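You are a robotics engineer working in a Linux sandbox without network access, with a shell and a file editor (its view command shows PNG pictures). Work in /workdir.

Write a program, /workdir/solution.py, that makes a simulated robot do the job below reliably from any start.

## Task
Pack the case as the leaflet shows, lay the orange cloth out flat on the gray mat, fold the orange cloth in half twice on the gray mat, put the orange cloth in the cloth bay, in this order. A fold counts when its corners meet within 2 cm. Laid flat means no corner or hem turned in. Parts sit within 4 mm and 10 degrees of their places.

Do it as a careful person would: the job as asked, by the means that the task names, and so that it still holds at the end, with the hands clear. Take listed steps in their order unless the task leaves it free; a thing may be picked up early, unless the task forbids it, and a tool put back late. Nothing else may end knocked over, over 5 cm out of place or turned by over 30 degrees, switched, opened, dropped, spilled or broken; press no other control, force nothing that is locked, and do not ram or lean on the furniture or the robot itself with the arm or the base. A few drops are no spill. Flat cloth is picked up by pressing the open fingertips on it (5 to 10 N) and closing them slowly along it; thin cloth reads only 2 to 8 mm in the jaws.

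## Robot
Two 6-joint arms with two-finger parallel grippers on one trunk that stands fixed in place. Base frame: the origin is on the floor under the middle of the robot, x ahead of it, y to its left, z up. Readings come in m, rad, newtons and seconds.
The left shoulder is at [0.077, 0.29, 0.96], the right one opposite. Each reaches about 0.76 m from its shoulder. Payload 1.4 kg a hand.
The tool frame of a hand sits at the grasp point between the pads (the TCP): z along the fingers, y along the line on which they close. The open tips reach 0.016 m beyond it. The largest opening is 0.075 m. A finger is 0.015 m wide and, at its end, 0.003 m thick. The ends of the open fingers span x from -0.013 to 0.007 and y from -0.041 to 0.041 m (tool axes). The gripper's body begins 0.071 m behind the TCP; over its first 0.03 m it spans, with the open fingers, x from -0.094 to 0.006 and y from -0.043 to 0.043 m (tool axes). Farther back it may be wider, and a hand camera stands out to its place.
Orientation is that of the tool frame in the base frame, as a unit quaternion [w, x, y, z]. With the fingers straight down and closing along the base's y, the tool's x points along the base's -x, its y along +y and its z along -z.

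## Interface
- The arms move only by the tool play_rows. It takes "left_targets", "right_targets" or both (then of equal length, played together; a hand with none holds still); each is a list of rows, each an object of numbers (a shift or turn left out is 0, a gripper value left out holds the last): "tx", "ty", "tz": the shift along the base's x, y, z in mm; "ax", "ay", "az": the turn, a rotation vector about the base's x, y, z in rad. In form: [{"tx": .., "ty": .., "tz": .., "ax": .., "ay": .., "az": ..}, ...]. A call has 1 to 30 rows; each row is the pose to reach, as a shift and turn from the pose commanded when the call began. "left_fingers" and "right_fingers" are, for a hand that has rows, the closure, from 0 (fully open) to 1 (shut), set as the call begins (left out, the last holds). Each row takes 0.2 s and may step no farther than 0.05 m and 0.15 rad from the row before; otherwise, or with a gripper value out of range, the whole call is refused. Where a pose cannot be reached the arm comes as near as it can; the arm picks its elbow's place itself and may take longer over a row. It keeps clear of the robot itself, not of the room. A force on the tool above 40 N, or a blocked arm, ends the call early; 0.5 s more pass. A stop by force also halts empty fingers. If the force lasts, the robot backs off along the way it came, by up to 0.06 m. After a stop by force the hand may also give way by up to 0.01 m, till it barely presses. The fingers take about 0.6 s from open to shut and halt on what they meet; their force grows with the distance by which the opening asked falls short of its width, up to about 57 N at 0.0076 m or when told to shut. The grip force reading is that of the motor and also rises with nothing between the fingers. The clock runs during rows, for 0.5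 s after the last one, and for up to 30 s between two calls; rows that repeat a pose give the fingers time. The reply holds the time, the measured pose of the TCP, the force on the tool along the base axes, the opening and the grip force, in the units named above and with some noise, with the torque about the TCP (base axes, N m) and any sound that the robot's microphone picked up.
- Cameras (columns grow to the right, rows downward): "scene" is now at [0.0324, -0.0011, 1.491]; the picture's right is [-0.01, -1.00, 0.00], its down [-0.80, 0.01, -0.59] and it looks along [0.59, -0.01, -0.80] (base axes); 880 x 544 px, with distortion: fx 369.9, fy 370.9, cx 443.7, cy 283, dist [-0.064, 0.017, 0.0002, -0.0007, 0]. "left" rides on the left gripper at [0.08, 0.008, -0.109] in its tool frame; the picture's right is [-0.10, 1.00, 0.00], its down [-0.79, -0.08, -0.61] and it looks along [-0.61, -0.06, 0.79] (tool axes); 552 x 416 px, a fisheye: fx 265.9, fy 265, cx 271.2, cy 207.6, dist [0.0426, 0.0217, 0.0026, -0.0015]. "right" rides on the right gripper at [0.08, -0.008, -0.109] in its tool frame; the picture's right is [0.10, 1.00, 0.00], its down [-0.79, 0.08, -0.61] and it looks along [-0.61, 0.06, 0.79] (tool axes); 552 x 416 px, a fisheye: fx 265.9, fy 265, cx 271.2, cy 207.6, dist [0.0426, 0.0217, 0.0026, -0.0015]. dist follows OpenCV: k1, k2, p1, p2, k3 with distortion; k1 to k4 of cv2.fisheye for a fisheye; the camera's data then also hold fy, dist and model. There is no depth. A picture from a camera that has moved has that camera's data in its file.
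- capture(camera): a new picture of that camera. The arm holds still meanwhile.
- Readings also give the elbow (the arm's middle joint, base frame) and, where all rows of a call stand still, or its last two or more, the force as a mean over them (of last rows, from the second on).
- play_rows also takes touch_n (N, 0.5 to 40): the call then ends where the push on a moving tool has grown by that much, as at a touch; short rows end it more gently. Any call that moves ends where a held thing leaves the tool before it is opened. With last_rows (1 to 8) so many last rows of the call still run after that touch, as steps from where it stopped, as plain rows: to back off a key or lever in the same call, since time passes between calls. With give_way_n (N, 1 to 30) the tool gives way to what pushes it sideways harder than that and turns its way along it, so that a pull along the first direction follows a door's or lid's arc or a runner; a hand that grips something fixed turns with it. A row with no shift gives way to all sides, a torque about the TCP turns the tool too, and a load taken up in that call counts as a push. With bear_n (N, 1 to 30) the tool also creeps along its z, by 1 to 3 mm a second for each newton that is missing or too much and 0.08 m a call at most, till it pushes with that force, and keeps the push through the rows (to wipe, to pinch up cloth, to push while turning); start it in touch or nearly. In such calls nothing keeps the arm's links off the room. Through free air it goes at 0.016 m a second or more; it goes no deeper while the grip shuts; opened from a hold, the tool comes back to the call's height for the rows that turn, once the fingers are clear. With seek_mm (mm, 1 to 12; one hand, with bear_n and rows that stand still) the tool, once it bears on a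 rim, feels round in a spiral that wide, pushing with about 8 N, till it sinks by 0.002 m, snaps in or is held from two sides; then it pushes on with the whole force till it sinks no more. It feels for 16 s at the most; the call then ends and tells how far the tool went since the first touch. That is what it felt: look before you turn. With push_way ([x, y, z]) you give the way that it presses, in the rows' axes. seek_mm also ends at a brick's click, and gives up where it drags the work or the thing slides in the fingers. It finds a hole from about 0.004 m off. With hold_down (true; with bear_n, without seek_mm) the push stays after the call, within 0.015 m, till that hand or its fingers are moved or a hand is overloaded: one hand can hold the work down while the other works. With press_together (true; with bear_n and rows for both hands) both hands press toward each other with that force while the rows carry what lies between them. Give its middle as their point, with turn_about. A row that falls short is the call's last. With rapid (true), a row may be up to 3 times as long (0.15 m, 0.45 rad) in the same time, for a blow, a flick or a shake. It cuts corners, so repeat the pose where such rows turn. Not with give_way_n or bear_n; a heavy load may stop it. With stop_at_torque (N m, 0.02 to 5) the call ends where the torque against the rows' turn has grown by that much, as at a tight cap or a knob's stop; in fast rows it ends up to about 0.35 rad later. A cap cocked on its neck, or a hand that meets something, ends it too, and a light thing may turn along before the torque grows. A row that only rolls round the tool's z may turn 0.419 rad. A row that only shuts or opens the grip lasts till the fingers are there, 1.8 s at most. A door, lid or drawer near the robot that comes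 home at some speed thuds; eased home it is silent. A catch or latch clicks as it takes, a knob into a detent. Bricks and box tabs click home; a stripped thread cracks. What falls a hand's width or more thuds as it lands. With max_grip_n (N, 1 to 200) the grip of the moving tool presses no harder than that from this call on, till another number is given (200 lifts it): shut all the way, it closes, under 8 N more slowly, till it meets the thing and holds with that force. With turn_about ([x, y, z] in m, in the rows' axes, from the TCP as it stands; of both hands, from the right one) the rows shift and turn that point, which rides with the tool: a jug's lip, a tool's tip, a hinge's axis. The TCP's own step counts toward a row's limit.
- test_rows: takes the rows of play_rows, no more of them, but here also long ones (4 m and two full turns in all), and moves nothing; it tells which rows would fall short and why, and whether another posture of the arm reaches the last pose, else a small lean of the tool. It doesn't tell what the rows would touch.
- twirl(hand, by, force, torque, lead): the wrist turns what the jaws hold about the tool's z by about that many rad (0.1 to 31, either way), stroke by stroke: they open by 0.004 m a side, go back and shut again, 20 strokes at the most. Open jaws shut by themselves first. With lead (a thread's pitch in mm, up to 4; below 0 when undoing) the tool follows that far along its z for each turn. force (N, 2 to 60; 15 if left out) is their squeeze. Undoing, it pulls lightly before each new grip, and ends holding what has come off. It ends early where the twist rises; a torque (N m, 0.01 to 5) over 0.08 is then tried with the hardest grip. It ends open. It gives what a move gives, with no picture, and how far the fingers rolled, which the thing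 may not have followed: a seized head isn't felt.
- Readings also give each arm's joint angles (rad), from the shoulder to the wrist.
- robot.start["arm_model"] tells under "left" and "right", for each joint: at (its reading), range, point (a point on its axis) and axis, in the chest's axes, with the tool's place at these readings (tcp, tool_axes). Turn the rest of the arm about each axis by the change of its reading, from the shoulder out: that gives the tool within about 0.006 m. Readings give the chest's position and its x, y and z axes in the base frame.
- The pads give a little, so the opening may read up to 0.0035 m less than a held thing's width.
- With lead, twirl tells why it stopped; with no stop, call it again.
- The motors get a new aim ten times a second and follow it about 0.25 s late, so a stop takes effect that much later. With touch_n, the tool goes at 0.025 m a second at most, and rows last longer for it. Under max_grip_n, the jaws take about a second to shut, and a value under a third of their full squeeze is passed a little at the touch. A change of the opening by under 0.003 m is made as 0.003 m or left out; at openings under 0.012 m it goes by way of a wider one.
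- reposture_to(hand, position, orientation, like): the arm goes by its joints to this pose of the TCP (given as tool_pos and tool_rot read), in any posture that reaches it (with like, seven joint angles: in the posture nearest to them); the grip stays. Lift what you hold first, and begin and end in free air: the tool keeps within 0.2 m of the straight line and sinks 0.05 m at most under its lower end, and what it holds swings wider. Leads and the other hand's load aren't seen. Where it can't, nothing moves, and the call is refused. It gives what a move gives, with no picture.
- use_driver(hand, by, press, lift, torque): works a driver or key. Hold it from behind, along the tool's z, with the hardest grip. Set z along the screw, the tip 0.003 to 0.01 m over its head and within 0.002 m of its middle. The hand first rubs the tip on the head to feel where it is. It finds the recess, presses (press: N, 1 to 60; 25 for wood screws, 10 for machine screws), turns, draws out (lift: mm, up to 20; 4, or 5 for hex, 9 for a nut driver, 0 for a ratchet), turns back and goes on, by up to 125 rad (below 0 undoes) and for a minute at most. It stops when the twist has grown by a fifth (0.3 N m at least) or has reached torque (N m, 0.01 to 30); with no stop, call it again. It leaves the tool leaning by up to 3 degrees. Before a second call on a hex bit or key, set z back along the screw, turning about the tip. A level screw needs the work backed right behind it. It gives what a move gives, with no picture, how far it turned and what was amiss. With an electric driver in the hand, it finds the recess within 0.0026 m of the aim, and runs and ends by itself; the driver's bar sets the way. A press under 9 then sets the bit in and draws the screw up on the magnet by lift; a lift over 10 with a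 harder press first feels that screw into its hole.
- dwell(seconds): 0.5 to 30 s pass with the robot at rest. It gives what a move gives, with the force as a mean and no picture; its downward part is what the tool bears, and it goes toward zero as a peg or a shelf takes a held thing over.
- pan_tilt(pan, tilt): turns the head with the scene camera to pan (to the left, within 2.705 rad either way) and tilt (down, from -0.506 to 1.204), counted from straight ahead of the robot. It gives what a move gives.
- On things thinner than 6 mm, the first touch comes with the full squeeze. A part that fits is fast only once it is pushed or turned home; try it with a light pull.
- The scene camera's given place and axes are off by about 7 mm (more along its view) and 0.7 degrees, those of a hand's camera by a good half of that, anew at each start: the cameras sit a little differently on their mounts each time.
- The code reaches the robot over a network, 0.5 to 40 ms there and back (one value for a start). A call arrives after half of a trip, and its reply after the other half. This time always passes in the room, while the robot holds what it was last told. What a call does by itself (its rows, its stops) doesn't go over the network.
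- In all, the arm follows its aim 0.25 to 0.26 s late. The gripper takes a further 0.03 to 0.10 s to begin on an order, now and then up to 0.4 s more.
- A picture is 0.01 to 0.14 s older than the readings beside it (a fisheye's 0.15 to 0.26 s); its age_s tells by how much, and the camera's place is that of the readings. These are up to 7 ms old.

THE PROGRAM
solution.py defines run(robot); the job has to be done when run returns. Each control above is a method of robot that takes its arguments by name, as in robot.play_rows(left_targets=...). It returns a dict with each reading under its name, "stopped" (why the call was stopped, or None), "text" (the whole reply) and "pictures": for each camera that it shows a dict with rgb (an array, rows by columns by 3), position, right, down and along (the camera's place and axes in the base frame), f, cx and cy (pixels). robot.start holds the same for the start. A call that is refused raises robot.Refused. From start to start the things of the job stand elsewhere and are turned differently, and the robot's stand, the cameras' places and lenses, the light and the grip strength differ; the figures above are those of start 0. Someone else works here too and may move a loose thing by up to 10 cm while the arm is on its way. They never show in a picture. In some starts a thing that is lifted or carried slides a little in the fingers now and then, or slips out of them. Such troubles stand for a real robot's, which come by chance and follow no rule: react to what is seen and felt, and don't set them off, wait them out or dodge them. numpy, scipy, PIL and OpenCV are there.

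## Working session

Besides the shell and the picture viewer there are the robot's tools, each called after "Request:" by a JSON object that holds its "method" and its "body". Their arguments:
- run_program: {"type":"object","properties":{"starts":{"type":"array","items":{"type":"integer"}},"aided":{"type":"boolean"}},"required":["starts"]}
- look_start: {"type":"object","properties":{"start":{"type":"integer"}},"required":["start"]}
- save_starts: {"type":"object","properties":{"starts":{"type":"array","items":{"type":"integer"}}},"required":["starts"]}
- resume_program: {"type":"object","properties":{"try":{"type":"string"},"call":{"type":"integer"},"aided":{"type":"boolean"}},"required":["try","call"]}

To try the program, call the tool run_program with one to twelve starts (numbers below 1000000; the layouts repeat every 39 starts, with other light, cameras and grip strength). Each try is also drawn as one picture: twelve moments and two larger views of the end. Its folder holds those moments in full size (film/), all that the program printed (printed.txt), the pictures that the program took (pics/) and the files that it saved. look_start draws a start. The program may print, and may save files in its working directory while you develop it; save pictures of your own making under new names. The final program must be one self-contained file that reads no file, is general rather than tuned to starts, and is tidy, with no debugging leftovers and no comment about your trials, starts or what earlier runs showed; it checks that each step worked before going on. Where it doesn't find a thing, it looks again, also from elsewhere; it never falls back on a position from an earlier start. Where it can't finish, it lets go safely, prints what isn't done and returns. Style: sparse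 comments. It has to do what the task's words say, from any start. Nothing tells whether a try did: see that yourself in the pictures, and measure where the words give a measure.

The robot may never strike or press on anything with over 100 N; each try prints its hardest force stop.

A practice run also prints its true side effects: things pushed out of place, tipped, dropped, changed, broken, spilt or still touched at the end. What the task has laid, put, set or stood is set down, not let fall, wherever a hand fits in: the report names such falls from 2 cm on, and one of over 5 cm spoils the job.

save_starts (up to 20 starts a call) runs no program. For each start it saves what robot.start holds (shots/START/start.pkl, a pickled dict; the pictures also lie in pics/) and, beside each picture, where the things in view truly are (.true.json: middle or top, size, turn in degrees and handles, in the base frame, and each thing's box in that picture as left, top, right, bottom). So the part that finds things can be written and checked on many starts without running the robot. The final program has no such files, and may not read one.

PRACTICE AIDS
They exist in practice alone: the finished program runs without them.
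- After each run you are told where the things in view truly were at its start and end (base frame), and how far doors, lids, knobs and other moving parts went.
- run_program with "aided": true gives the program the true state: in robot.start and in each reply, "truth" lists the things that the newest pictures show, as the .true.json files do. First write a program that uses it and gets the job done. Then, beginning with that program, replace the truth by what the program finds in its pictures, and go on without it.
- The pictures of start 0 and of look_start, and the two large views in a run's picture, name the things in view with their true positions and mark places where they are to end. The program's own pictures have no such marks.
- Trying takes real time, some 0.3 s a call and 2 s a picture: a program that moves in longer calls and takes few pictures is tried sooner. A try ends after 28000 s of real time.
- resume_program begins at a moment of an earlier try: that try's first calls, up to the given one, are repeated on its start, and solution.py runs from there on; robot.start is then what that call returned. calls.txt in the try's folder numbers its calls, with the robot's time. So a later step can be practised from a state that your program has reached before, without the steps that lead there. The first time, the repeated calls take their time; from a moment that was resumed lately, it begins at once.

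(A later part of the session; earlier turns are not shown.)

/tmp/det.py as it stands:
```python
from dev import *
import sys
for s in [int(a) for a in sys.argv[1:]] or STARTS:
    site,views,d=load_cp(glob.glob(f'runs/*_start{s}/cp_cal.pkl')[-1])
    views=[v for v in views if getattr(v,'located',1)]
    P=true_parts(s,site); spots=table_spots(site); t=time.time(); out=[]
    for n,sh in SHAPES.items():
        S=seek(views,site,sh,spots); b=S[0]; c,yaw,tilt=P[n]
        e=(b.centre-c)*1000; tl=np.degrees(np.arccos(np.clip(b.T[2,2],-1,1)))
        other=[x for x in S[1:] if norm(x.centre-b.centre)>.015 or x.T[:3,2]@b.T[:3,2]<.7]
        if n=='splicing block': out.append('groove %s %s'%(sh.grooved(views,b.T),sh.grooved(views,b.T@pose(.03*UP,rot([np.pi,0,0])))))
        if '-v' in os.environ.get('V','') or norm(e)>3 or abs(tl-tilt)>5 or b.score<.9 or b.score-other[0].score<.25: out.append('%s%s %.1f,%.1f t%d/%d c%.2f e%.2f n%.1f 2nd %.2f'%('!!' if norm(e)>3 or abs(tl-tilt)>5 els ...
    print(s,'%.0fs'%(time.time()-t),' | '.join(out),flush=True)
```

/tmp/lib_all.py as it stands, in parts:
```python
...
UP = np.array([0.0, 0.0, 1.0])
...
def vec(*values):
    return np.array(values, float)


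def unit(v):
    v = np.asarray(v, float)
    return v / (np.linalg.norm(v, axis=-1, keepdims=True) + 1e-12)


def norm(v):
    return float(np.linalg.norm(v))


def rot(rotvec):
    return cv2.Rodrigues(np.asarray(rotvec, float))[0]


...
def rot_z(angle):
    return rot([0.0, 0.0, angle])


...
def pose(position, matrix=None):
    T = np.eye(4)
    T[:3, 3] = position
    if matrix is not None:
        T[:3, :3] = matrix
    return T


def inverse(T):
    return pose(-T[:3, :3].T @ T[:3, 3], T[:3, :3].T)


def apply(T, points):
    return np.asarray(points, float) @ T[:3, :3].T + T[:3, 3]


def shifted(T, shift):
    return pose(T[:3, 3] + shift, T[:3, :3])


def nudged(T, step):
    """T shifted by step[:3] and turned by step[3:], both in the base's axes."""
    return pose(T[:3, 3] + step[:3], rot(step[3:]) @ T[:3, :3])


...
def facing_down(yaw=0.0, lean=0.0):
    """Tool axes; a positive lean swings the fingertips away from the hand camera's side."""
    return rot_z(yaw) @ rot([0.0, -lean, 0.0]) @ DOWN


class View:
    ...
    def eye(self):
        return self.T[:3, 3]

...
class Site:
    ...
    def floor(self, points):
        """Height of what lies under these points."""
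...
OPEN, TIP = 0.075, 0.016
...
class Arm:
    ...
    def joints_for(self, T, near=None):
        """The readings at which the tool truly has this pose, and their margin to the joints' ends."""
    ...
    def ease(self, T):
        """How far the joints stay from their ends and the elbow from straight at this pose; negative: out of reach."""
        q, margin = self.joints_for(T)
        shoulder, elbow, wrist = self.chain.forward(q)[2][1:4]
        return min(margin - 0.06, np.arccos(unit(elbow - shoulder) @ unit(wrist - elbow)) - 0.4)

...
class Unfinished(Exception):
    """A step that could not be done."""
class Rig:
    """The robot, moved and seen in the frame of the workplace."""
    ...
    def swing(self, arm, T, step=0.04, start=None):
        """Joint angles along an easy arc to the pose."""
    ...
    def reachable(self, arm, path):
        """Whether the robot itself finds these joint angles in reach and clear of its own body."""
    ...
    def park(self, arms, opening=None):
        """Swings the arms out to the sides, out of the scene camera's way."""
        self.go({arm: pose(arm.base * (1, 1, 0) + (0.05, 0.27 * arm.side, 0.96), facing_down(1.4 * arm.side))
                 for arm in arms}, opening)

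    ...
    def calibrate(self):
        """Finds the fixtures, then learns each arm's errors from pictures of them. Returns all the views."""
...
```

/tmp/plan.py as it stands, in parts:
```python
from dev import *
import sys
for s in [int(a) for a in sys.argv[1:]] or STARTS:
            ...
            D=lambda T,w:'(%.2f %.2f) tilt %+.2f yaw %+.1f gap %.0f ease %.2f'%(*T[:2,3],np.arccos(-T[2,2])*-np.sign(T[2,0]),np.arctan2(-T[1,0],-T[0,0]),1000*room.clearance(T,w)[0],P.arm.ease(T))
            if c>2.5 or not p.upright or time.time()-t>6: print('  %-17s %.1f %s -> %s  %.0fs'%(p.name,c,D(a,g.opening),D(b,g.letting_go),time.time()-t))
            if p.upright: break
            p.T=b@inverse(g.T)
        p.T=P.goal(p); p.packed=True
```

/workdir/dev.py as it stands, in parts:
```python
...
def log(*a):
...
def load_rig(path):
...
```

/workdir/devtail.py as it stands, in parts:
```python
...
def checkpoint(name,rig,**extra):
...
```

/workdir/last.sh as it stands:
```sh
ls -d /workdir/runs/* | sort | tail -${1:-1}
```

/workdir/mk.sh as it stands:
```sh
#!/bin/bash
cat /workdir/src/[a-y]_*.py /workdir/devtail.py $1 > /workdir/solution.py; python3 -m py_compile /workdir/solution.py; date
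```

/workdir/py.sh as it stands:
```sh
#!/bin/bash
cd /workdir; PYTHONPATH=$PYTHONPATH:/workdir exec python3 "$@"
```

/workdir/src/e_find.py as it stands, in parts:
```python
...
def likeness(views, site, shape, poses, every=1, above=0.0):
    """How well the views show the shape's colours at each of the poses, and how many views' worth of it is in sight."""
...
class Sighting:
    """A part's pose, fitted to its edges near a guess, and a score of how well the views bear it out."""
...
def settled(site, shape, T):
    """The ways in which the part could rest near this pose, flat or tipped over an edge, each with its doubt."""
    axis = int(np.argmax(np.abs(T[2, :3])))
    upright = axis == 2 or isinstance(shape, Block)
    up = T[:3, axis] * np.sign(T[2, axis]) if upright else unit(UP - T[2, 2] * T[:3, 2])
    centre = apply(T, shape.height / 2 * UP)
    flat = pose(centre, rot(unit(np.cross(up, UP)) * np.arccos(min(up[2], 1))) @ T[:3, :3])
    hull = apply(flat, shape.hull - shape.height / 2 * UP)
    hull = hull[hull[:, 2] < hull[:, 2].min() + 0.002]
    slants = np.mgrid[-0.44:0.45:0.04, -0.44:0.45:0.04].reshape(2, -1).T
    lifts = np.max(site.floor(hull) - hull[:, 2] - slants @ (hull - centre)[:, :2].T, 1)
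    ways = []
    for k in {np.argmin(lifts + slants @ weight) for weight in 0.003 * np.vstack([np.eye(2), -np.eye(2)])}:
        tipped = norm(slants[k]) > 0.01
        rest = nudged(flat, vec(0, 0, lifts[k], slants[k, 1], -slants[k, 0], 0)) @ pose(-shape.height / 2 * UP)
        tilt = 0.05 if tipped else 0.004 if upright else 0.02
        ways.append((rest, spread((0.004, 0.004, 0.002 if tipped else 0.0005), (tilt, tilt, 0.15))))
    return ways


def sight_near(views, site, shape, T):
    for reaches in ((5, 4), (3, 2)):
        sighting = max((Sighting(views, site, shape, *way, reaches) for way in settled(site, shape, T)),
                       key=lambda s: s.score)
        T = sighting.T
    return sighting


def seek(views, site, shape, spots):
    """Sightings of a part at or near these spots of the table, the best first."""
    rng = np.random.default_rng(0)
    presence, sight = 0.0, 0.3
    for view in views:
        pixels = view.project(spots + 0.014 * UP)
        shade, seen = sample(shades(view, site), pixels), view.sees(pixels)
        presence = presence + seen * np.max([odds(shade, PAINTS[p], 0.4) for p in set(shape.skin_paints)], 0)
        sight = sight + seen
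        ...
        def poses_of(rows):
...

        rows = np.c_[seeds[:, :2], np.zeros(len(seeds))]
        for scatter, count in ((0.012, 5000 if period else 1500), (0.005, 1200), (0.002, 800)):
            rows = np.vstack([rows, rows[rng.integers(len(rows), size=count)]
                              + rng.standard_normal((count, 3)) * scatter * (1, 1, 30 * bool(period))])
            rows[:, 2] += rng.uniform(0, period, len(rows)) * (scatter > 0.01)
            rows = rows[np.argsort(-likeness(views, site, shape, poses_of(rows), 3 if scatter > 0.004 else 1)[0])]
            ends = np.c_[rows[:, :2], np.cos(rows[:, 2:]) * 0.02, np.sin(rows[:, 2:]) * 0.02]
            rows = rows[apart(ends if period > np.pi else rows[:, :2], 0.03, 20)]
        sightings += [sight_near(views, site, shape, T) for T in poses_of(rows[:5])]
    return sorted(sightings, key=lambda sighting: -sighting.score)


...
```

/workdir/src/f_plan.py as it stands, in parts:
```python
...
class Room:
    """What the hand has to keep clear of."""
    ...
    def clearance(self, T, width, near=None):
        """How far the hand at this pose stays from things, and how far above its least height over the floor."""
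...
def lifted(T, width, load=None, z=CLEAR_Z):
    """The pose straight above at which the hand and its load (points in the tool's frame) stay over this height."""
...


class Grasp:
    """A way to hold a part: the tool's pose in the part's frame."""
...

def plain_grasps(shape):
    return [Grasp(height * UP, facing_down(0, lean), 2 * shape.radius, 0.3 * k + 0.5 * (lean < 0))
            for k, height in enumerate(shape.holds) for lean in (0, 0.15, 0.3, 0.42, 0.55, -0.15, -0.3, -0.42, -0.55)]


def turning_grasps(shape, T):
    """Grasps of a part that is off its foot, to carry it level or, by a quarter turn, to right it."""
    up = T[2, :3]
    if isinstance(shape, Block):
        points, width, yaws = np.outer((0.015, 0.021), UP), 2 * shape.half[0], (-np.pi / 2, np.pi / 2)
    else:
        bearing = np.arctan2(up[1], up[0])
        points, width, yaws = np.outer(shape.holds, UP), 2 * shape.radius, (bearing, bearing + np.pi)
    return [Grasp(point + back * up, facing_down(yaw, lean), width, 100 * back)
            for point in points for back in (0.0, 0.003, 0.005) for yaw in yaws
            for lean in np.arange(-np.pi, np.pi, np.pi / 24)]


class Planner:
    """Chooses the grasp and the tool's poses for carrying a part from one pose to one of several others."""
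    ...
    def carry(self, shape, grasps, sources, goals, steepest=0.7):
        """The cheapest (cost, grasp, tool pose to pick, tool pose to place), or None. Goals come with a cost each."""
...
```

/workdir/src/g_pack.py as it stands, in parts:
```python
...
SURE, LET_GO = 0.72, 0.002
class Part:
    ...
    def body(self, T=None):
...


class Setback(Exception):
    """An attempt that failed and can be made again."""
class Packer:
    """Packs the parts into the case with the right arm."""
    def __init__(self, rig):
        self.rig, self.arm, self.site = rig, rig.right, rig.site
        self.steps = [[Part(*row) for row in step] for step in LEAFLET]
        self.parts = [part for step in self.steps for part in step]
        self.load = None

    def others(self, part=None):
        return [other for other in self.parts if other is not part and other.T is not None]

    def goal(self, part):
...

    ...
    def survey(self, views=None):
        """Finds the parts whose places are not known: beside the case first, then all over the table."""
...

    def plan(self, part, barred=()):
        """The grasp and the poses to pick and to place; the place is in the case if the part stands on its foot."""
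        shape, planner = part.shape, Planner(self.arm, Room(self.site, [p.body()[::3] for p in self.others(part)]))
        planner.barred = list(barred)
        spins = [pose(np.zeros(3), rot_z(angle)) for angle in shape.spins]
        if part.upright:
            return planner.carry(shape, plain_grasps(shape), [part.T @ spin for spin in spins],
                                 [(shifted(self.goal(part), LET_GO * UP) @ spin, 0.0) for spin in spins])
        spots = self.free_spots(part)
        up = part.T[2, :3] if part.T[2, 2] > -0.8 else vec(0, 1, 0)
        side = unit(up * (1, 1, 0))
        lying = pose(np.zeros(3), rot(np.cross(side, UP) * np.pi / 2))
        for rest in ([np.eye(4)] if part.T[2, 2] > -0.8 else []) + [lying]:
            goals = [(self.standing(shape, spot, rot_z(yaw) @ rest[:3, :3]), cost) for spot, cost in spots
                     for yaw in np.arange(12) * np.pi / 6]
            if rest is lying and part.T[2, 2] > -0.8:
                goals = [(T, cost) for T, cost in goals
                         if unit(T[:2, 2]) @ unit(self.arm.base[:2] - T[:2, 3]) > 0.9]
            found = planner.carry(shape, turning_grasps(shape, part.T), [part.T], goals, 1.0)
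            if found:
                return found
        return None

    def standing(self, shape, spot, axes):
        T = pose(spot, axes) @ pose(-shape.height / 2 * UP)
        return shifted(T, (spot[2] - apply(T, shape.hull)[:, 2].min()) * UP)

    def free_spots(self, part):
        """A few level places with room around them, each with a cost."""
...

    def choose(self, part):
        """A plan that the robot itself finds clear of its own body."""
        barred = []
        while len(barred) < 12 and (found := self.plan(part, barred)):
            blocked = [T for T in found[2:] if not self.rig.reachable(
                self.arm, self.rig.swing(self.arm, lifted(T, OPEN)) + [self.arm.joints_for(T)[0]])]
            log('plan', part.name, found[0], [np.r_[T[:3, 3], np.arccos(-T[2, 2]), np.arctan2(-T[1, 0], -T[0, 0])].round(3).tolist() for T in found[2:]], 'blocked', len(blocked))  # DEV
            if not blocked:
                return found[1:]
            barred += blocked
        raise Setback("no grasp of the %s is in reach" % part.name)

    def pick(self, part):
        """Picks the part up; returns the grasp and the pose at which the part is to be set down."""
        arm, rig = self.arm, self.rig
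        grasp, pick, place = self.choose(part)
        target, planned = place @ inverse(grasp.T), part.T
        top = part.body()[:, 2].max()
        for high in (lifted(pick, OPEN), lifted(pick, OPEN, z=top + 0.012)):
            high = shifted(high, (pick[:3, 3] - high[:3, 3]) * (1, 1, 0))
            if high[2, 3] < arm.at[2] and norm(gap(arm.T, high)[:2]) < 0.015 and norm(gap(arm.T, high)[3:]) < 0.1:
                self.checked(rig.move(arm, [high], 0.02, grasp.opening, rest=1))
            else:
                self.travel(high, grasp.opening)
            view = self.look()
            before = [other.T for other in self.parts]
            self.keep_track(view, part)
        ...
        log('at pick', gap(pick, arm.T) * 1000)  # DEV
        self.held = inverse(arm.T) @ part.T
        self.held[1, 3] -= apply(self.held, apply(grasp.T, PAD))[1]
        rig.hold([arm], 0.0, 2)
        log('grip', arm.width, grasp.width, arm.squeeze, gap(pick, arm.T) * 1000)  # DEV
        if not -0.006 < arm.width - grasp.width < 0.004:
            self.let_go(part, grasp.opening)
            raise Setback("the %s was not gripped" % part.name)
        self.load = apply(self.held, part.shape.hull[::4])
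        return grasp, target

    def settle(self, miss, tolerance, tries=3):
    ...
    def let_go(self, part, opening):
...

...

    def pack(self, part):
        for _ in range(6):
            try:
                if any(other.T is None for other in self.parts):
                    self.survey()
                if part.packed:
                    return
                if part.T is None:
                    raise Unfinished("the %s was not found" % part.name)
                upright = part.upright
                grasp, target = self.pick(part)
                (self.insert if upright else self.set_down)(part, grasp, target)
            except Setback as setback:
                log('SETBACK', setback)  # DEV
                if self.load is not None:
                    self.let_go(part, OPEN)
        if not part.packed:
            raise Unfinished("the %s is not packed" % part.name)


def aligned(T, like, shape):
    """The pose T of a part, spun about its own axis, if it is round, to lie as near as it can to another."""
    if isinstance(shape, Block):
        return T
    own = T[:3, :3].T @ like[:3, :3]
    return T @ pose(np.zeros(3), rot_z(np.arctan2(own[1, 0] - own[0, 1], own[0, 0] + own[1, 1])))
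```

```bash
cd /workdir && python3 - <<'EOF'
p='/workdir/src/e_find.py'; s=open(p).read()
s=s.replace('''    for k in {np.argmin(lifts + slants @ weight) for weight in 0.003 * np.vstack([np.eye(2), -np.eye(2)])}:
        tipped = norm(slants[k]) > 0.01
        rest = nudged(flat, vec(0, 0, lifts[k], slants[k, 1], -slants[k, 0], 0)) @ pose(-shape.height / 2 * UP)
''','''    rests = {(lifts[k], *slants[k]) for weight in 0.003 * np.vstack([np.eye(2), -np.eye(2)])
             for k in [np.argmin(lifts + slants @ weight)]} | {(site.floor(centre) - hull[:, 2].min(), 0.0, 0.0)}
    for lift, along_x, along_y in np.unique(np.round(list(rests), 4), axis=0):
        tipped = np.hypot(along_x, along_y) > 0.01
        rest = nudged(flat, vec(0, 0, lift, along_y, -along_x, 0)) @ pose(-shape.height / 2 * UP)
''')
a=s.index("def sight_near"); b=s.index("def seek")
s=s[:a]+'''def sight_near(views, site, shape, T, search=True):
    """The best sighting of a part that rests near this pose."""
    for reaches in ((4, 3), (3, 2)):
        sighting = max((Sighting(views, site, shape, *way, reaches, search) for way in settled(site, shape, T)),
                       key=lambda s: s.score)
        T, search = sighting.T, False
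    return sighting


'''+s[b:]
s=s.replace('''        sightings += [sight_near(views, site, shape, T) for T in poses_of(rows[:5])]
''','''        scores = likeness(views, site, shape, poses_of(rows[:5]))[0]
        sightings += [sight_near(views, site, shape, T) for T in poses_of(rows[:5])[scores > 0.15]]
''')
open(p,'w').write(s)
p='/tmp/det.py'; s=open(p).read()
s=s.replace("b.score-other[0].score<.25","(other and b.score-other[0].score<.25)")
open(p,'w').write(s)
p='/workdir/src/f_plan.py'; s=open(p).read()
a=s.index("def plain_grasps"); b=s.index("def turning_grasps")
s=s[:a]+'''def plain_grasps(shape):
    ways = [(0.0, 2 * shape.radius, 0.0)] + isinstance(shape, Block) * [(np.pi / 2, 2 * shape.half[0], 3.0)]
    return [Grasp(height * UP, facing_down(yaw, lean), width, cost + 0.3 * k + 0.5 * (lean < 0))
            for yaw, width, cost in ways for k, height in enumerate(shape.holds)
            for lean in (0, 0.15, 0.3, 0.42, 0.55, -0.15, -0.3, -0.42, -0.55)]


'''+s[b:]
open(p,'w').write(s)
p='/workdir/src/g_pack.py'; s=open(p).read()
a=s.index("    def plan(self"); b=s.index("    def standing")
s=s[:a]+'''    def plan(self, part, barred=(), aside=False):
        """A grasp and the tool's poses to pick and to place: in the case if it can be, else at a better spot."""
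        shape, planner = part.shape, Planner(self.arm, Room(self.site, [p.body()[::3] for p in self.others(part)]))
        planner.barred = list(barred)
        spins = [pose(np.zeros(3), rot_z(angle)) for angle in shape.spins]

        def spots(axes, keep=lambda T: True):
            return [(T, cost) for spot, cost in self.free_spots(part) for yaw in np.arange(12) * np.pi / 6
                    if keep(T := self.standing(shape, spot, rot_z(yaw) @ axes))]

        def facing_robot(T):
            return unit(T[:2, 2]) @ unit(self.arm.base[:2] - T[:2, 3]) > 0.9

        if part.upright:
            ways = (shape, plain_grasps(shape), [part.T @ spin for spin in spins])
            home = [(shifted(self.goal(part), LET_GO * UP) @ spin, 0.0) for spin in spins]
            return (not aside and planner.carry(*ways, home)) or planner.carry(*ways, spots(np.eye(3)))
        overturned = part.T[2, 2] < -0.8
        lying = rot(np.cross(vec(0, 1, 0) if overturned else unit(part.T[2, :3] * (1, 1, 0)), UP) * np.pi / 2)
        ways = (shape, turning_grasps(shape, part.T), [part.T])
        return ((not overturned and planner.carry(*ways, spots(np.eye(3)), 1.0))
                or planner.carry(*ways, spots(lying, facing_robot), 1.0))

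'''+s[b:]
s=s.replace("""                upright = part.upright
                grasp, target = self.pick(part)
                (self.insert if upright else self.set_down)(part, grasp, target)""","""                grasp, target = self.pick(part)
                home = norm((target - self.goal(part))[:3, 3]) < 0.005
                (self.insert if home else self.set_down)(part, grasp, target)""")
open(p,'w').write(s)
p='/tmp/plan.py'; s=open(p).read()
s=s.replace("            if p.upright: break\n            p.T=b@inverse(g.T)","            p.T=b@inverse(g.T)\n            if norm((p.T-P.goal(p))[:3,3])<.005: break")
s=s.replace("or not p.upright or","or not p.upright or it or")
open(p,'w').write(s)
EOF
cat > /tmp/v.py <<'EOF'
from dev import *
for s in (32,14):
    rig,views,d=load_rig(f'runs/008_start{s}/cp_cal.pkl'); P=Packer(rig); P.survey(views)
    for p in P.parts[:6]: p.T=P.goal(p); p.packed=True
    part=P.parts[6]; print(part.T,P.free_spots(part)); pl=Planner(P.arm,Room(P.site,[p.body()[::3] for p in P.others(part)]))
    for g in turning_grasps(part.shape,part.T):
        T=part.T@g.T
        if -T[2,2]>.99: print(np.round(pl.room.clearance(T,g.opening),4),round(P.arm.ease(T),2),round(P.arm.ease(lifted(T,.05)),2),end=' | ')
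EOF
timeout 300 ./py.sh /tmp/v.py & timeout 300 ./py.sh /tmp/det.py 1 32 33 25; wait
```

```text
1 64s redr 0.8,0.2 t0/0 c0.87 e0.19 n5.0 2nd 9.00 | groove 0.5089898109436035 None | swat 0.3,-0.5 t92/90 c0.91 e0.63 n4.5 2nd 0.16
32 99s groove 0.49738502502441406 None | heab 0.9,0.0 t0/0 c0.50 e0.37 n4.0 2nd 0.46 | !!swat 1.8,-3.2 t93/90 c0.85 e0.69 n2.0 2nd 0.12
[[ 0.04    0.9991  0.0105  0.2227]
 [ 0.0556  0.0083 -0.9984 -0.5532]
 [-0.9976  0.0406 -0.0553  0.7539]
 [ 0.      0.      0.      1.    ]] [(array([ 0.3747, -0.4512,  0.749 ]), np.float64(0.005224665379290783)), (array([ 0.2239, -0.6123,  0.74  ]), np.float64(0.01647605876264424)), (array([ 0.2797, -0.5839,  0.74  ]), np.float64(0.05399461379667936))]
[0.0421 0.0018] -1.06 -1.06 | [0.05   0.0018] -1.06 -1.06 | [0.05   0.0019] 0.76 0.38 | [0.05   0.0016] 0.94 0.53 | [0.0422 0.0048] -1.06 -1.06 | [0.05   0.0048] -1.06 -1.06 | [0.05   0.0049] 0.75 0.38 | [0.05   0.0046] 0.93 0.53 | [0.042  0.0068] -1.06 -1.06 | [0.05   0.0068] -1.06 -1.06 | [0.05   0.0069] 0.74 0.38 | [0.05   0.0066] 0.92 0.53 | [0.0493 0.0012] -1.06 -1.06 | [0.05   0.0012] -1.06 -1.06 | [0.05   0.0013] 0.74 0.36 | [0.05   0.0011] 0.92 0.52 | [0.0498 0.0042] -1.06 -1.06 | [0.05   0.0042] -1.06 -1.06 | [0.05   0.0043] 0.73 0.36 | [0.05   0.0041] 0.91 0.52 | [0.0495 0.0062] -1.06 -1.06 | [0.05   0.0062] -1.06 -1.06 | [0.05   0.0063] 0.72 0.36 | [0.05   0.0061] 0.9 0.52 | [[-0.1685  0.9037  0.3936  0.3574]
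 [-0.0224  0.3957 -0.9181 -0.4977]
 [-0.9855 -0.1635 -0.0464  0.7568]
 [ 0.      0.      0.      1.    ]] [(array([ 0.377 , -0.4431,  0.749 ]), np.float64(0.014109752227424055)), (array([ 0.4291, -0.4033,  0.749 ]), np.float64(0.1986846285479652)), (array([ 0.309 , -0.4349,  0.749 ]), np.float64(0.40157214542089015))]
[0.0019 0.005 ] -1.06 -1.06 | [-0.0011  0.0051] -1.06 -1.06 | [-0.0057  0.0052] 0.6 0.25 | [-0.0053  0.0048] 0.79 0.43 | [0.0017 0.008 ] -1.06 -1.06 | [-0.0005  0.0081] -1.06 -1.06 | [-0.0053  0.0082] 0.59 0.25 | [-0.0046  0.0078] 0.78 0.43 | [0.0019 0.01  ] -1.06 -1.06 | [0.   0.01] -1.06 -1.06 | [-0.0048  0.01  ] 0.59 0.25 | [-0.0039  0.0098] 0.78 0.43 | [-0.0022  0.0045] -1.06 -1.06 | [-0.0053  0.0046] -1.06 -1.06 | [-0.0057  0.0047] 0.57 0.22 | [-0.0055  0.0043] 0.77 0.41 | [-0.0025  0.0075] -1.06 -1.06 | [-0.0048  0.0076] -1.06 -1.06 | [-0.0053  0.0077] 0.57 0.22 | [-0.005   0.0073] 0.76 0.41 | [-0.0021  0.0095] -1.06 -1.06 | [-0.0044  0.0096] -1.06 -1.06 | [-0.0048  0.0097] 0.56 0.22 | [-0.0044  0.0093] 0.76 0.41 | 33 50s groove -0.07370662689208984 None
25 43s groove 0.42360448837280273 None
```

```bash
cd /workdir && python3 - <<'EOF'
p='/workdir/src/e_find.py'; s=open(p).read()
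s=s.replace('''        sightings += [sight_near(views, site, shape, T) for T in poses_of(rows[:5])[scores > 0.15]]
    return sorted(sightings, key=lambda sighting: -sighting.score)
''','''        sightings += [sight_near(views, site, shape, T, False) for T in poses_of(rows[:5])[scores > 0.15]]
    sightings.sort(key=lambda sighting: -sighting.score)
    sightings += [sight_near(views, site, shape, sighting.T) for sighting in sightings[:2]]
    return sorted(sightings, key=lambda sighting: -sighting.score)
''')
open(p,'w').write(s)
p='/workdir/src/g_pack.py'; s=open(p).read()
a=s.index("        def spots(axes"); b=s.index("        if part.upright:\n            ways")
s=s[:a]+'''        def spots(axes):
            return [(T := self.standing(shape, spot, rot_z(yaw) @ axes),
                     cost + 4 * (norm(T[:2, 2]) - T[:2, 2] @ unit(self.arm.base[:2] - T[:2, 3])))
                    for spot, cost in self.free_spots(part) for yaw in np.arange(12) * np.pi / 6]

'''+s[b:]
s=s.replace("spots(lying, facing_robot)","spots(lying)")
open(p,'w').write(s)
EOF
sed -i 's/^cd \/workdir; /cd \/workdir; export OMP_NUM_THREADS=1 OPENBLAS_NUM_THREADS=1 OPENCV_FOR_THREADS_NUM=1; /' py.sh
timeout 300 ./py.sh -m cProfile -s cumtime /tmp/det.py 33 32 | head -30 | cut -c1-150
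```

```text
33 31s groove -0.07392191886901855 None
32 36s groove 0.4970688819885254 None | heab 1.0,0.0 t0/0 c0.50 e0.38 n4.0 2nd 0.46 | !!swat 1.4,-2.9 t93/90 c0.84 e0.71 n2.1 2nd 0.20
         23057832 function calls (23038609 primitive calls) in 68.638 seconds

   Ordered by: cumulative time

   ncalls  tottime  percall  cumtime  percall filename:lineno(function)
    529/1    0.009    0.000   68.642   68.642 {built-in method builtins.exec}
        1    0.005    0.005   68.642   68.642 det.py:1(<module>)
       16    0.103    0.006   67.515    4.220 lib_all.py:1124(seek)
      112    0.003    0.000   51.995    0.464 lib_all.py:1115(sight_near)
2095/1469    0.007    0.000   51.632    0.035 {built-in method builtins.max}
      694    0.005    0.000   51.624    0.074 lib_all.py:1118(<genexpr>)
      470    0.027    0.000   51.619    0.110 lib_all.py:1079(__init__)
      470    0.468    0.001   34.489    0.073 lib_all.py:320(__init__)
     6086    0.121    0.000   26.942    0.004 lib_all.py:1082(edges_of)
     5156    2.058    0.000   25.819    0.005 lib_all.py:913(edges)
       52    1.424    0.027   16.098    0.310 lib_all.py:292(search_pose)
      574    1.887    0.003   15.161    0.026 lib_all.py:1059(likeness)
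   171052    2.024    0.000    9.028    0.000 lib_all.py:902(_around)
    84690    5.575    0.000    7.757    0.000 lib_all.py:113(project)
   264199    6.473    0.000    6.473    0.000 {method 'reduce' of 'numpy.ufunc' objects}
   187348    3.925    0.000    5.837    0.000 _index_tricks_impl.py:344(__getitem__)
    78492    0.472    0.000    5.681    0.000 lib_all.py:926(<genexpr>)
    26168    0.680    0.000    5.668    0.000 lib_all.py:225(ring_edge)
    44534    0.873    0.000    5.236    0.000 lib_all.py:219(line_edge)
   288933    1.315    0.000    4.720    0.000 numeric.py:1482(moveaxis)
   160047    1.591    0.000    4.692    0.000 _linalg.py:2623(norm)
      616    1.648    0.003    4.623    0.008 lib_all.py:287(slopes)
   113484    1.195    0.000    4.165    0.000 lib_all.py:18(unit)
```

```bash
cd /workdir && python3 - <<'EOF'
p='/workdir/src/g_pack.py'; s=open(p).read()
a=s.index("    def choose(self"); b=s.index("    def pick(self")
s=s[:a]+'''    def choose(self, part, aside=False):
        """A plan that the robot itself finds clear of its own body, or None."""
        barred = []
        while len(barred) < 12 and (found := self.plan(part, barred, aside)):
            blocked = [T for T in found[2:] if not self.rig.reachable(
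                self.arm, self.rig.swing(self.arm, lifted(T, OPEN)) + [self.arm.joints_for(T)[0]])]
            log('plan', part.name, found[0], [np.r_[T[:3, 3], np.arccos(-T[2, 2]), np.arctan2(-T[1, 0], -T[0, 0])].round(3).tolist() for T in found[2:]], 'blocked', len(blocked))  # DEV
            if not blocked:
                return (part, *found[1:])
            barred += blocked
        return None

    def next_move(self, part):
        """The plan for this part or, where it is hemmed in, for moving a neighbour aside."""
        neighbours = sorted((other for other in self.others(part) if not other.packed),
                            key=lambda other: norm(other.centre - part.centre))
        for candidate in [part] + neighbours[:3]:
            if move := self.choose(candidate, aside=candidate is not part):
                return move
        part.T = None
        raise Setback("no grasp of the %s is in reach" % part.name)

'''+s[b:]
s=s.replace('''    def pick(self, part):
        """Picks the part up; returns the grasp and the pose at which the part is to be set down."""
        arm, rig = self.arm, self.rig
        grasp, pick, place = self.choose(part)
        target, planned = place @ inverse(grasp.T), part.T
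        top = part.body()[:, 2].max()
''','''    def pick(self, part, grasp, pick):
        arm, rig = self.arm, self.rig
        planned, top = part.T, part.body()[:, 2].max()
''')
s=s.replace("""        self.load = apply(self.held, part.shape.hull[::4])
        return grasp, target
""","""        self.load = apply(self.held, part.shape.hull[::4])
""")
a=s.index("    def pack(self"); b=s.index("def aligned")
s=s[:a]+'''    def pack(self, part):
        for _ in range(9):
            moving = part
            try:
                if any(other.T is None for other in self.parts):
                    self.survey()
                if part.packed:
                    return
                if part.T is None:
                    raise Unfinished("the %s was not found" % part.name)
                moving, grasp, pick, place = self.next_move(part)
                self.pick(moving, grasp, pick)
                target = place @ inverse(grasp.T)
                home = norm((target - self.goal(moving))[:3, 3]) < 2 * LET_GO
                (self.insert if home else self.set_down)(moving, grasp, target)
            except Setback as setback:
                log('SETBACK', setback)  # DEV
                if self.load is not None:
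                    self.let_go(moving, OPEN)
        if not part.packed:
            raise Unfinished("the %s is not packed" % part.name)


'''+s[b:]
s=s.replace("        self.load = None\n\n    def others","        self.held, self.load = None, None\n\n    def others")
open(p,'w').write(s)
EOF
cat > /tmp/exp.py <<'EOF'
def experiment(robot):
    rig=Rig(robot)
    views=rig.calibrate()
    P=Packer(rig); P.survey([v for v in views if getattr(v,'located',1)])
    for p in P.parts:
        P.pack(p)
    rig.park([rig.right])
    checkpoint('packed',rig)
EOF
./mk.sh /tmp/exp.py; timeout 500 ./py.sh /tmp/plan.py 11 32 33
```

```text
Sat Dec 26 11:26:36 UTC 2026
start 11Traceback (most recent call last):
  File "/tmp/plan.py", line 8, in <module>
    t=time.time(); f=P.plan(p)
                     ~~~~~~^^^
  File "/tmp/lib_all.py", line 1476, in plan
    ways = (shape, plain_grasps(shape), [part.T @ spin for spin in spins])
                   ~~~~~~~~~~~~^^^^^^^
  File "/tmp/lib_all.py", line 1249, in plain_grasps
    ways = [(0.0, 2 * shape.radius, 0.0)] + isinstance(shape, Block) * [(np.pi / 2, 2 * shape.half[0], 3.0)]
                                                                                        ^^^^^^^^^^
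AttributeError: 'Lathe' object has no attribute 'half'
```

Request:
{"method": "run_program", "body": {"starts": [0,4,33,35]}}

```text
start 0: the program ran to its end; ended at 50 s after 24 calls; force stops 0; side effects: none; picture: runs/009_start0/film.png
truly, at the start (base frame, m): splicing block middle [0.3, -0.381, 0.764], turned 5.0 degrees; leader roll middle [0.418, -0.372, 0.757], turned 75.0 degrees; leader roll middle [0.411, -0.461, 0.753], turned 178.0 degrees; splicing roll middle [0.31, -0.53, 0.748], turned -111.0 degrees; head brush middle [0.58, -0.435, 0.784], turned 35.0 degrees; oil bottle middle [0.572, -0.343, 0.786], turned -160.0 degrees; head cleaner bottle middle [0.491, -0.483, 0.778], turned -9.0 degrees; swab tube middle [0.572, -0.527, 0.779], turned 74.0 degrees; orange cloth middle [0.459, 0.244, 0.753], its own corners [[0.447, 0.353, 0.746], [0.47, 0.293, 0.741], [0.539, 0.15, 0.746], [0.383, 0.254, 0.741]], 29% lying open; gray mat top [0.445, 0.14, 0.74], turned -90.0 degrees; cloth bay top [0.508, -0.182, 0.753], turned -90.0 degrees; case board middle [0.445, -0.26, 0.744], turned -90.0 degrees; tape care case middle [0.445, -0.182, 0.774], turned -90.0 degrees
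truly, at the end (base frame, m): splicing block middle [0.3, -0.381, 0.764], turned 5.0 degrees; leader roll middle [0.418, -0.372, 0.757], turned 75.0 degrees; leader roll middle [0.411, -0.461, 0.753], turned 178.0 degrees; splicing roll middle [0.31, -0.53, 0.748], turned -111.0 degrees; head brush middle [0.58, -0.435, 0.784], turned 35.0 degrees; oil bottle middle [0.572, -0.343, 0.786], turned -160.0 degrees; head cleaner bottle middle [0.491, -0.483, 0.778], turned -9.0 degrees; swab tube middle [0.572, -0.527, 0.779], turned 74.0 degrees; orange cloth middle [0.459, 0.244, 0.753], its own corners [[0.447, 0.353, 0.746], [0.47, 0.293, 0.741], [0.539, 0.15, 0.746], [0.383, 0.254, 0.741]], 29% lying open; gray mat top [0.445, 0.14, 0.74], turned -90.0 degrees; cloth bay top [0.508, -0.182, 0.753], turned -90.0 degrees
(barred) < 12 and (found := self.plan(part, barred, aside)):
                                         ~~~~~~~~~^^^^^^^^^^^^^^^^^^^^^
  File "solution.py", line 1476, in plan
    ways = (shape, plain_grasps(shape), [part.T @ spin for spin in spins])
                   ~~~~~~~~~~~~^^^^^^^
  File "solution.py", line 1249, in plain_grasps
    ways = [(0.0, 2 * shape.radius, 0.0)] + isinstance(shape, Block) * [(np.pi / 2, 2 * shape.half[0], 3.0)]
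                                                                                        ^^^^^^^^^^
AttributeError: 'Lathe' object has no attribute 'half'

start 4: the program ran to its end; ended at 50 s after 25 calls; force stops 0; side effects: none; picture: runs/009_start4/film.png
truly, at the start (base frame, m): splicing block middle [0.289, -0.515, 0.761], turned -138.0 degrees; leader roll middle [0.519, -0.376, 0.757], turned -172.0 degrees; leader roll middle [0.383, -0.537, 0.748], turned 70.0 degrees; splicing roll middle [0.512, -0.541, 0.748], turned -126.0 degrees; head brush middle [0.44, -0.449, 0.784], turned -168.0 degrees; oil bottle middle [0.449, -0.583, 0.777], turned -101.0 degrees; head cleaner bottle middle [0.427, -0.373, 0.787], turned -105.0 degrees; swab tube middle [0.365, -0.408, 0.788], turned 50.0 degrees; orange cloth middle [0.349, 0.141, 0.754], its own corners [[0.34, 0.259, 0.741], [0.364, 0.176, 0.741], [0.417, 0.072, 0.741], [0.421, 0.143, 0.741]], 25% lying open; gray mat top [0.395, 0.09, 0.74], turned -90.0 degrees; cloth bay top [0.458, -0.232, 0.753], turned -90.0 degrees; case board middle [0.395, -0.31, 0.744], turned -90.0 degrees; tape care case middle [0.395, -0.232, 0.774], turned -90.0 degrees
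truly, at the end (base frame, m): splicing block middle [0.289, -0.515, 0.761], turned -138.0 degrees; leader roll middle [0.519, -0.376, 0.757], turned -172.0 degrees; leader roll middle [0.383, -0.537, 0.748], turned 70.0 degrees; splicing roll middle [0.512, -0.541, 0.748], turned -126.0 degrees; head brush middle [0.44, -0.449, 0.784], turned -168.0 degrees; oil bottle middle [0.449, -0.583, 0.777], turned -101.0 degrees; head cleaner bottle middle [0.427, -0.373, 0.787], turned -105.0 degrees; swab tube middle [0.365, -0.408, 0.788], turned 50.0 degrees; orange cloth middle [0.349, 0.141, 0.754], its own corners [[0.34, 0.259, 0.741], [0.364, 0.176, 0.741], [0.417, 0.072, 0.741], [0.421, 0.143, 0.741]], 25% lying open; gray mat top [0.395, 0.09, 0.74], turned -90.0 degrees; cloth bay top [0.458, -0.232, 0.753], turned -90.0 degrees; case board middle [0.395, -0.31, 0.744], turned -90.0 degrees; tape care case middle [0.395, -0.232, 0.774], turned -90.0 degrees
(barred) < 12 and (found := self.plan(part, barred, aside)):
                                         ~~~~~~~~~^^^^^^^^^^^^^^^^^^^^^
  File "solution.py", line 1476, in plan
    ways = (shape, plain_grasps(shape), [part.T @ spin for spin in spins])
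                   ~~~~~~~~~~~~^^^^^^^
  File "solution.py", line 1249, in plain_grasps
    ways = [(0.0, 2 * shape.radius, 0.0)] + isinstance(shape, Block) * [(np.pi / 2, 2 * shape.half[0], 3.0)]
                                                                                        ^^^^^^^^^^
AttributeError: 'Lathe' object has no attribute 'half'

start 33: the program ran to its end; ended at 49 s after 24 calls; force stops 0; side effects: none; picture: runs/009_start33/film.png
truly, at the start (base frame, m): splicing block middle [0.289, -0.465, 0.751], turned -8.0 degrees; leader roll middle [0.307, -0.332, 0.757], turned -90.0 degrees; leader roll middle [0.227, -0.332, 0.757], turned -90.0 degrees; splicing roll middle [0.277, -0.525, 0.748], turned 130.0 degrees; head brush middle [0.337, -0.501, 0.775], turned -47.0 degrees; oil bottle middle [0.334, -0.406, 0.786], turned 78.0 degrees; head cleaner bottle middle [0.459, -0.37, 0.787], turned 124.0 degrees; swab tube middle [0.478, -0.501, 0.779], turned -132.0 degrees; orange cloth middle [0.319, 0.226, 0.754], its own corners [[0.321, 0.34, 0.741], [0.332, 0.266, 0.741], [0.402, 0.136, 0.741], [0.24, 0.218, 0.741]], 30% lying open; gray mat top [0.345, 0.14, 0.74], turned -90.0 degrees; cloth bay top [0.408, -0.182, 0.753], turned -90.0 degrees; case board middle [0.345, -0.26, 0.744], turned -90.0 degrees; tape care case middle [0.345, -0.182, 0.774], turned -90.0 degrees; case leaflet middle [0.664, 0.015, 0.873], turned -89.0 degrees; blue t-shirt middle [0.635, -0.446, 0.775], its own corners (two of the hem, then the upper outer ends) [[0.63, -0.527, 0.742], [0.612, -0.451, 0.741], [0.733, -0.43, 0.741], [0.562, -0.507, 0.743]], the middle of its top edge [0.688, -0.354, 0.742], 17% lying open
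truly, at the end (base frame, m): splicing block middle [0.289, -0.465, 0.751], turned -8.0 degrees; leader roll middle [0.307, -0.332, 0.757], turned -90.0 degrees; leader roll middle [0.227, -0.332, 0.757], turned -90.0 degrees; splicing roll middle [0.277, -0.525, 0.748], turned 130.0 degrees; head brush middle [0.337, -0.501, 0.775], turned -47.0 degrees; oil bottle middle [0.334, -0.406, 0.786], turned 78.0 degrees; head cleaner bottle middle [0.459, -0.37, 0.787], turned 124.0 degrees; swab tube middle [0.478, -0.501, 0.779], turned -132.0 degrees; orange cloth middle [0.319, 0.226, 0.754], its own corners [[0.321, 0.34, 0.741], [0.332, 0.266, 0.741], [0.402, 0.136, 0.741], [0.24, 0.218, 0.741]], 30% lying open; gray mat top [0.345, 0.14, 0.74], turned -90.0 degrees; cloth bay top [0.408, -0.182, 0.753], turned -90.0 degrees
(barred) < 12 and (found := self.plan(part, barred, aside)):
                                         ~~~~~~~~~^^^^^^^^^^^^^^^^^^^^^
  File "solution.py", line 1476, in plan
    ways = (shape, plain_grasps(shape), [part.T @ spin for spin in spins])
                   ~~~~~~~~~~~~^^^^^^^
  File "solution.py", line 1249, in plain_grasps
    ways = [(0.0, 2 * shape.radius, 0.0)] + isinstance(shape, Block) * [(np.pi / 2, 2 * shape.half[0], 3.0)]
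                                                                                        ^^^^^^^^^^
AttributeError: 'Lathe' object has no attribute 'half'

start 35: the program ran to its end; ended at 49 s after 24 calls; force stops 0; side effects: none; picture: runs/009_start35/film.png
truly, at the start (base frame, m): splicing block middle [0.459, -0.424, 0.764], turned -54.0 degrees; leader roll middle [0.365, -0.576, 0.748], turned -30.0 degrees; leader roll middle [0.291, -0.551, 0.748], turned 4.0 degrees; splicing roll middle [0.246, -0.44, 0.757], turned -20.0 degrees; head brush middle [0.412, -0.542, 0.75], turned 1.0 degrees; oil bottle middle [0.516, -0.422, 0.786], turned 9.0 degrees; head cleaner bottle middle [0.372, -0.403, 0.787], turned -74.0 degrees; swab tube middle [0.535, -0.558, 0.779], turned -32.0 degrees; orange cloth middle [0.346, 0.196, 0.755], its own corners [[0.345, 0.312, 0.743], [0.368, 0.236, 0.741], [0.418, 0.099, 0.743], [0.278, 0.21, 0.741]], 28% lying open; gray mat top [0.395, 0.09, 0.74], turned -90.0 degrees; cloth bay top [0.458, -0.232, 0.753], turned -90.0 degrees; case board middle [0.395, -0.31, 0.744], turned -90.0 degrees; tape care case middle [0.395, -0.232, 0.774], turned -90.0 degrees
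truly, at the end (base frame, m): splicing block middle [0.459, -0.424, 0.764], turned -54.0 degrees; leader roll middle [0.365, -0.576, 0.748], turned -30.0 degrees; leader roll middle [0.291, -0.551, 0.748], turned 4.0 degrees; splicing roll middle [0.246, -0.44, 0.757], turned -20.0 degrees; head brush middle [0.412, -0.542, 0.75], turned 1.0 degrees; oil bottle middle [0.516, -0.422, 0.786], turned 9.0 degrees; head cleaner bottle middle [0.372, -0.403, 0.787], turned -74.0 degrees; swab tube middle [0.535, -0.558, 0.779], turned -32.0 degrees; orange cloth middle [0.346, 0.196, 0.755], its own corners [[0.345, 0.312, 0.743], [0.368, 0.236, 0.741], [0.418, 0.099, 0.743], [0.278, 0.21, 0.741]], 28% lying open; gray mat top [0.395, 0.09, 0.74], turned -90.0 degrees; cloth bay top [0.458, -0.232, 0.753], turned -90.0 degrees; case board middle [0.395, -0.31, 0.744], turned -90.0 degrees
(barred) < 12 and (found := self.plan(part, barred, aside)):
                                         ~~~~~~~~~^^^^^^^^^^^^^^^^^^^^^
  File "solution.py", line 1476, in plan
    ways = (shape, plain_grasps(shape), [part.T @ spin for spin in spins])
                   ~~~~~~~~~~~~^^^^^^^
  File "solution.py", line 1249, in plain_grasps
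    ways = [(0.0, 2 * shape.radius, 0.0)] + isinstance(shape, Block) * [(np.pi / 2, 2 * shape.half[0], 3.0)]
                                                                                        ^^^^^^^^^^
AttributeError: 'Lathe' object has no attribute 'half'
```

```bash
cd /workdir && grep -v " sits .* -0\.[5-9]" $(./last.sh 4 | head -1)/log.txt | cut -c1-260 | head -70
```

```text
[24 50s] found splicing roll [ 0.3127 -0.5303  0.7479] up 1.0000 0.7448 0.6155
[24 50s] found red leader roll [ 0.4204 -0.373   0.7563] up 1.0000 0.8337 0.4887
[24 50s] found splicing block [ 0.3026 -0.3819  0.7628] up 1.0000 0.9039 0.8288
[24 50s] found oil bottle [ 0.5748 -0.3446  0.7859] up 1.0000 0.4959 0.7179
[24 50s] found head brush [ 0.5827 -0.4365  0.7832] up 1.0000 0.8311 0.7275
[24 50s] found green leader roll [ 0.4133 -0.4622  0.7525] up 0.9649 0.8850 0.5056
[24 50s] found swab tube [ 0.5745 -0.5281  0.7787] up 1.0000 0.7353 0.6485
[24 50s] found cleaner bottle [ 0.4934 -0.4845  0.779 ] up 1.0000 0.8336 0.5615
[24 50s] Traceback (most recent call last):
  File "solution.py", line 1691, in run
    try: experiment(robot)
         ~~~~~~~~~~^^^^^^^
  File "solution.py", line 1707, in experiment
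    P.pack(p)
    ~~~~~~^^^
  File "solution.py", line 1641, in pack
    moving, grasp, pick, place = self.next_move(part)
                                 ~~~~~~~~~~~~~~^^^^^^
  File "solution.py", line 1518, in next_move
    if move := self.choose(candidate, aside=candidate is not part):
               ~~~~~~~~~~~^^^^^^^^^^^^^^^^^^^^^^^^^^^^^^^^^^^^^^^^
  File "solution.py", line 1504, in choose
    while len(barred) < 12 and (found := self.plan(part, barred, aside)):
                                         ~~~~~~~~~^^^^^^^^^^^^^^^^^^^^^
  File "solution.py", line 1476, in plan
    ways = (shape, plain_grasps(shape), [part.T @ spin for spin in spins])
                   ~~~~~~~~~~~~^^^^^^^
  File "solution.py", line 1249, in plain_grasps
    ways = [(0.0, 2 * shape.radius, 0.0)] + isinstance(shape, Block) * [(np.pi / 2, 2 * shape.half[0], 3.0)]
                                                                                        ^^^^^^^^^^
AttributeError: 'Lathe' object has no attribute 'half'

[24 50s] wall 123.0733
```

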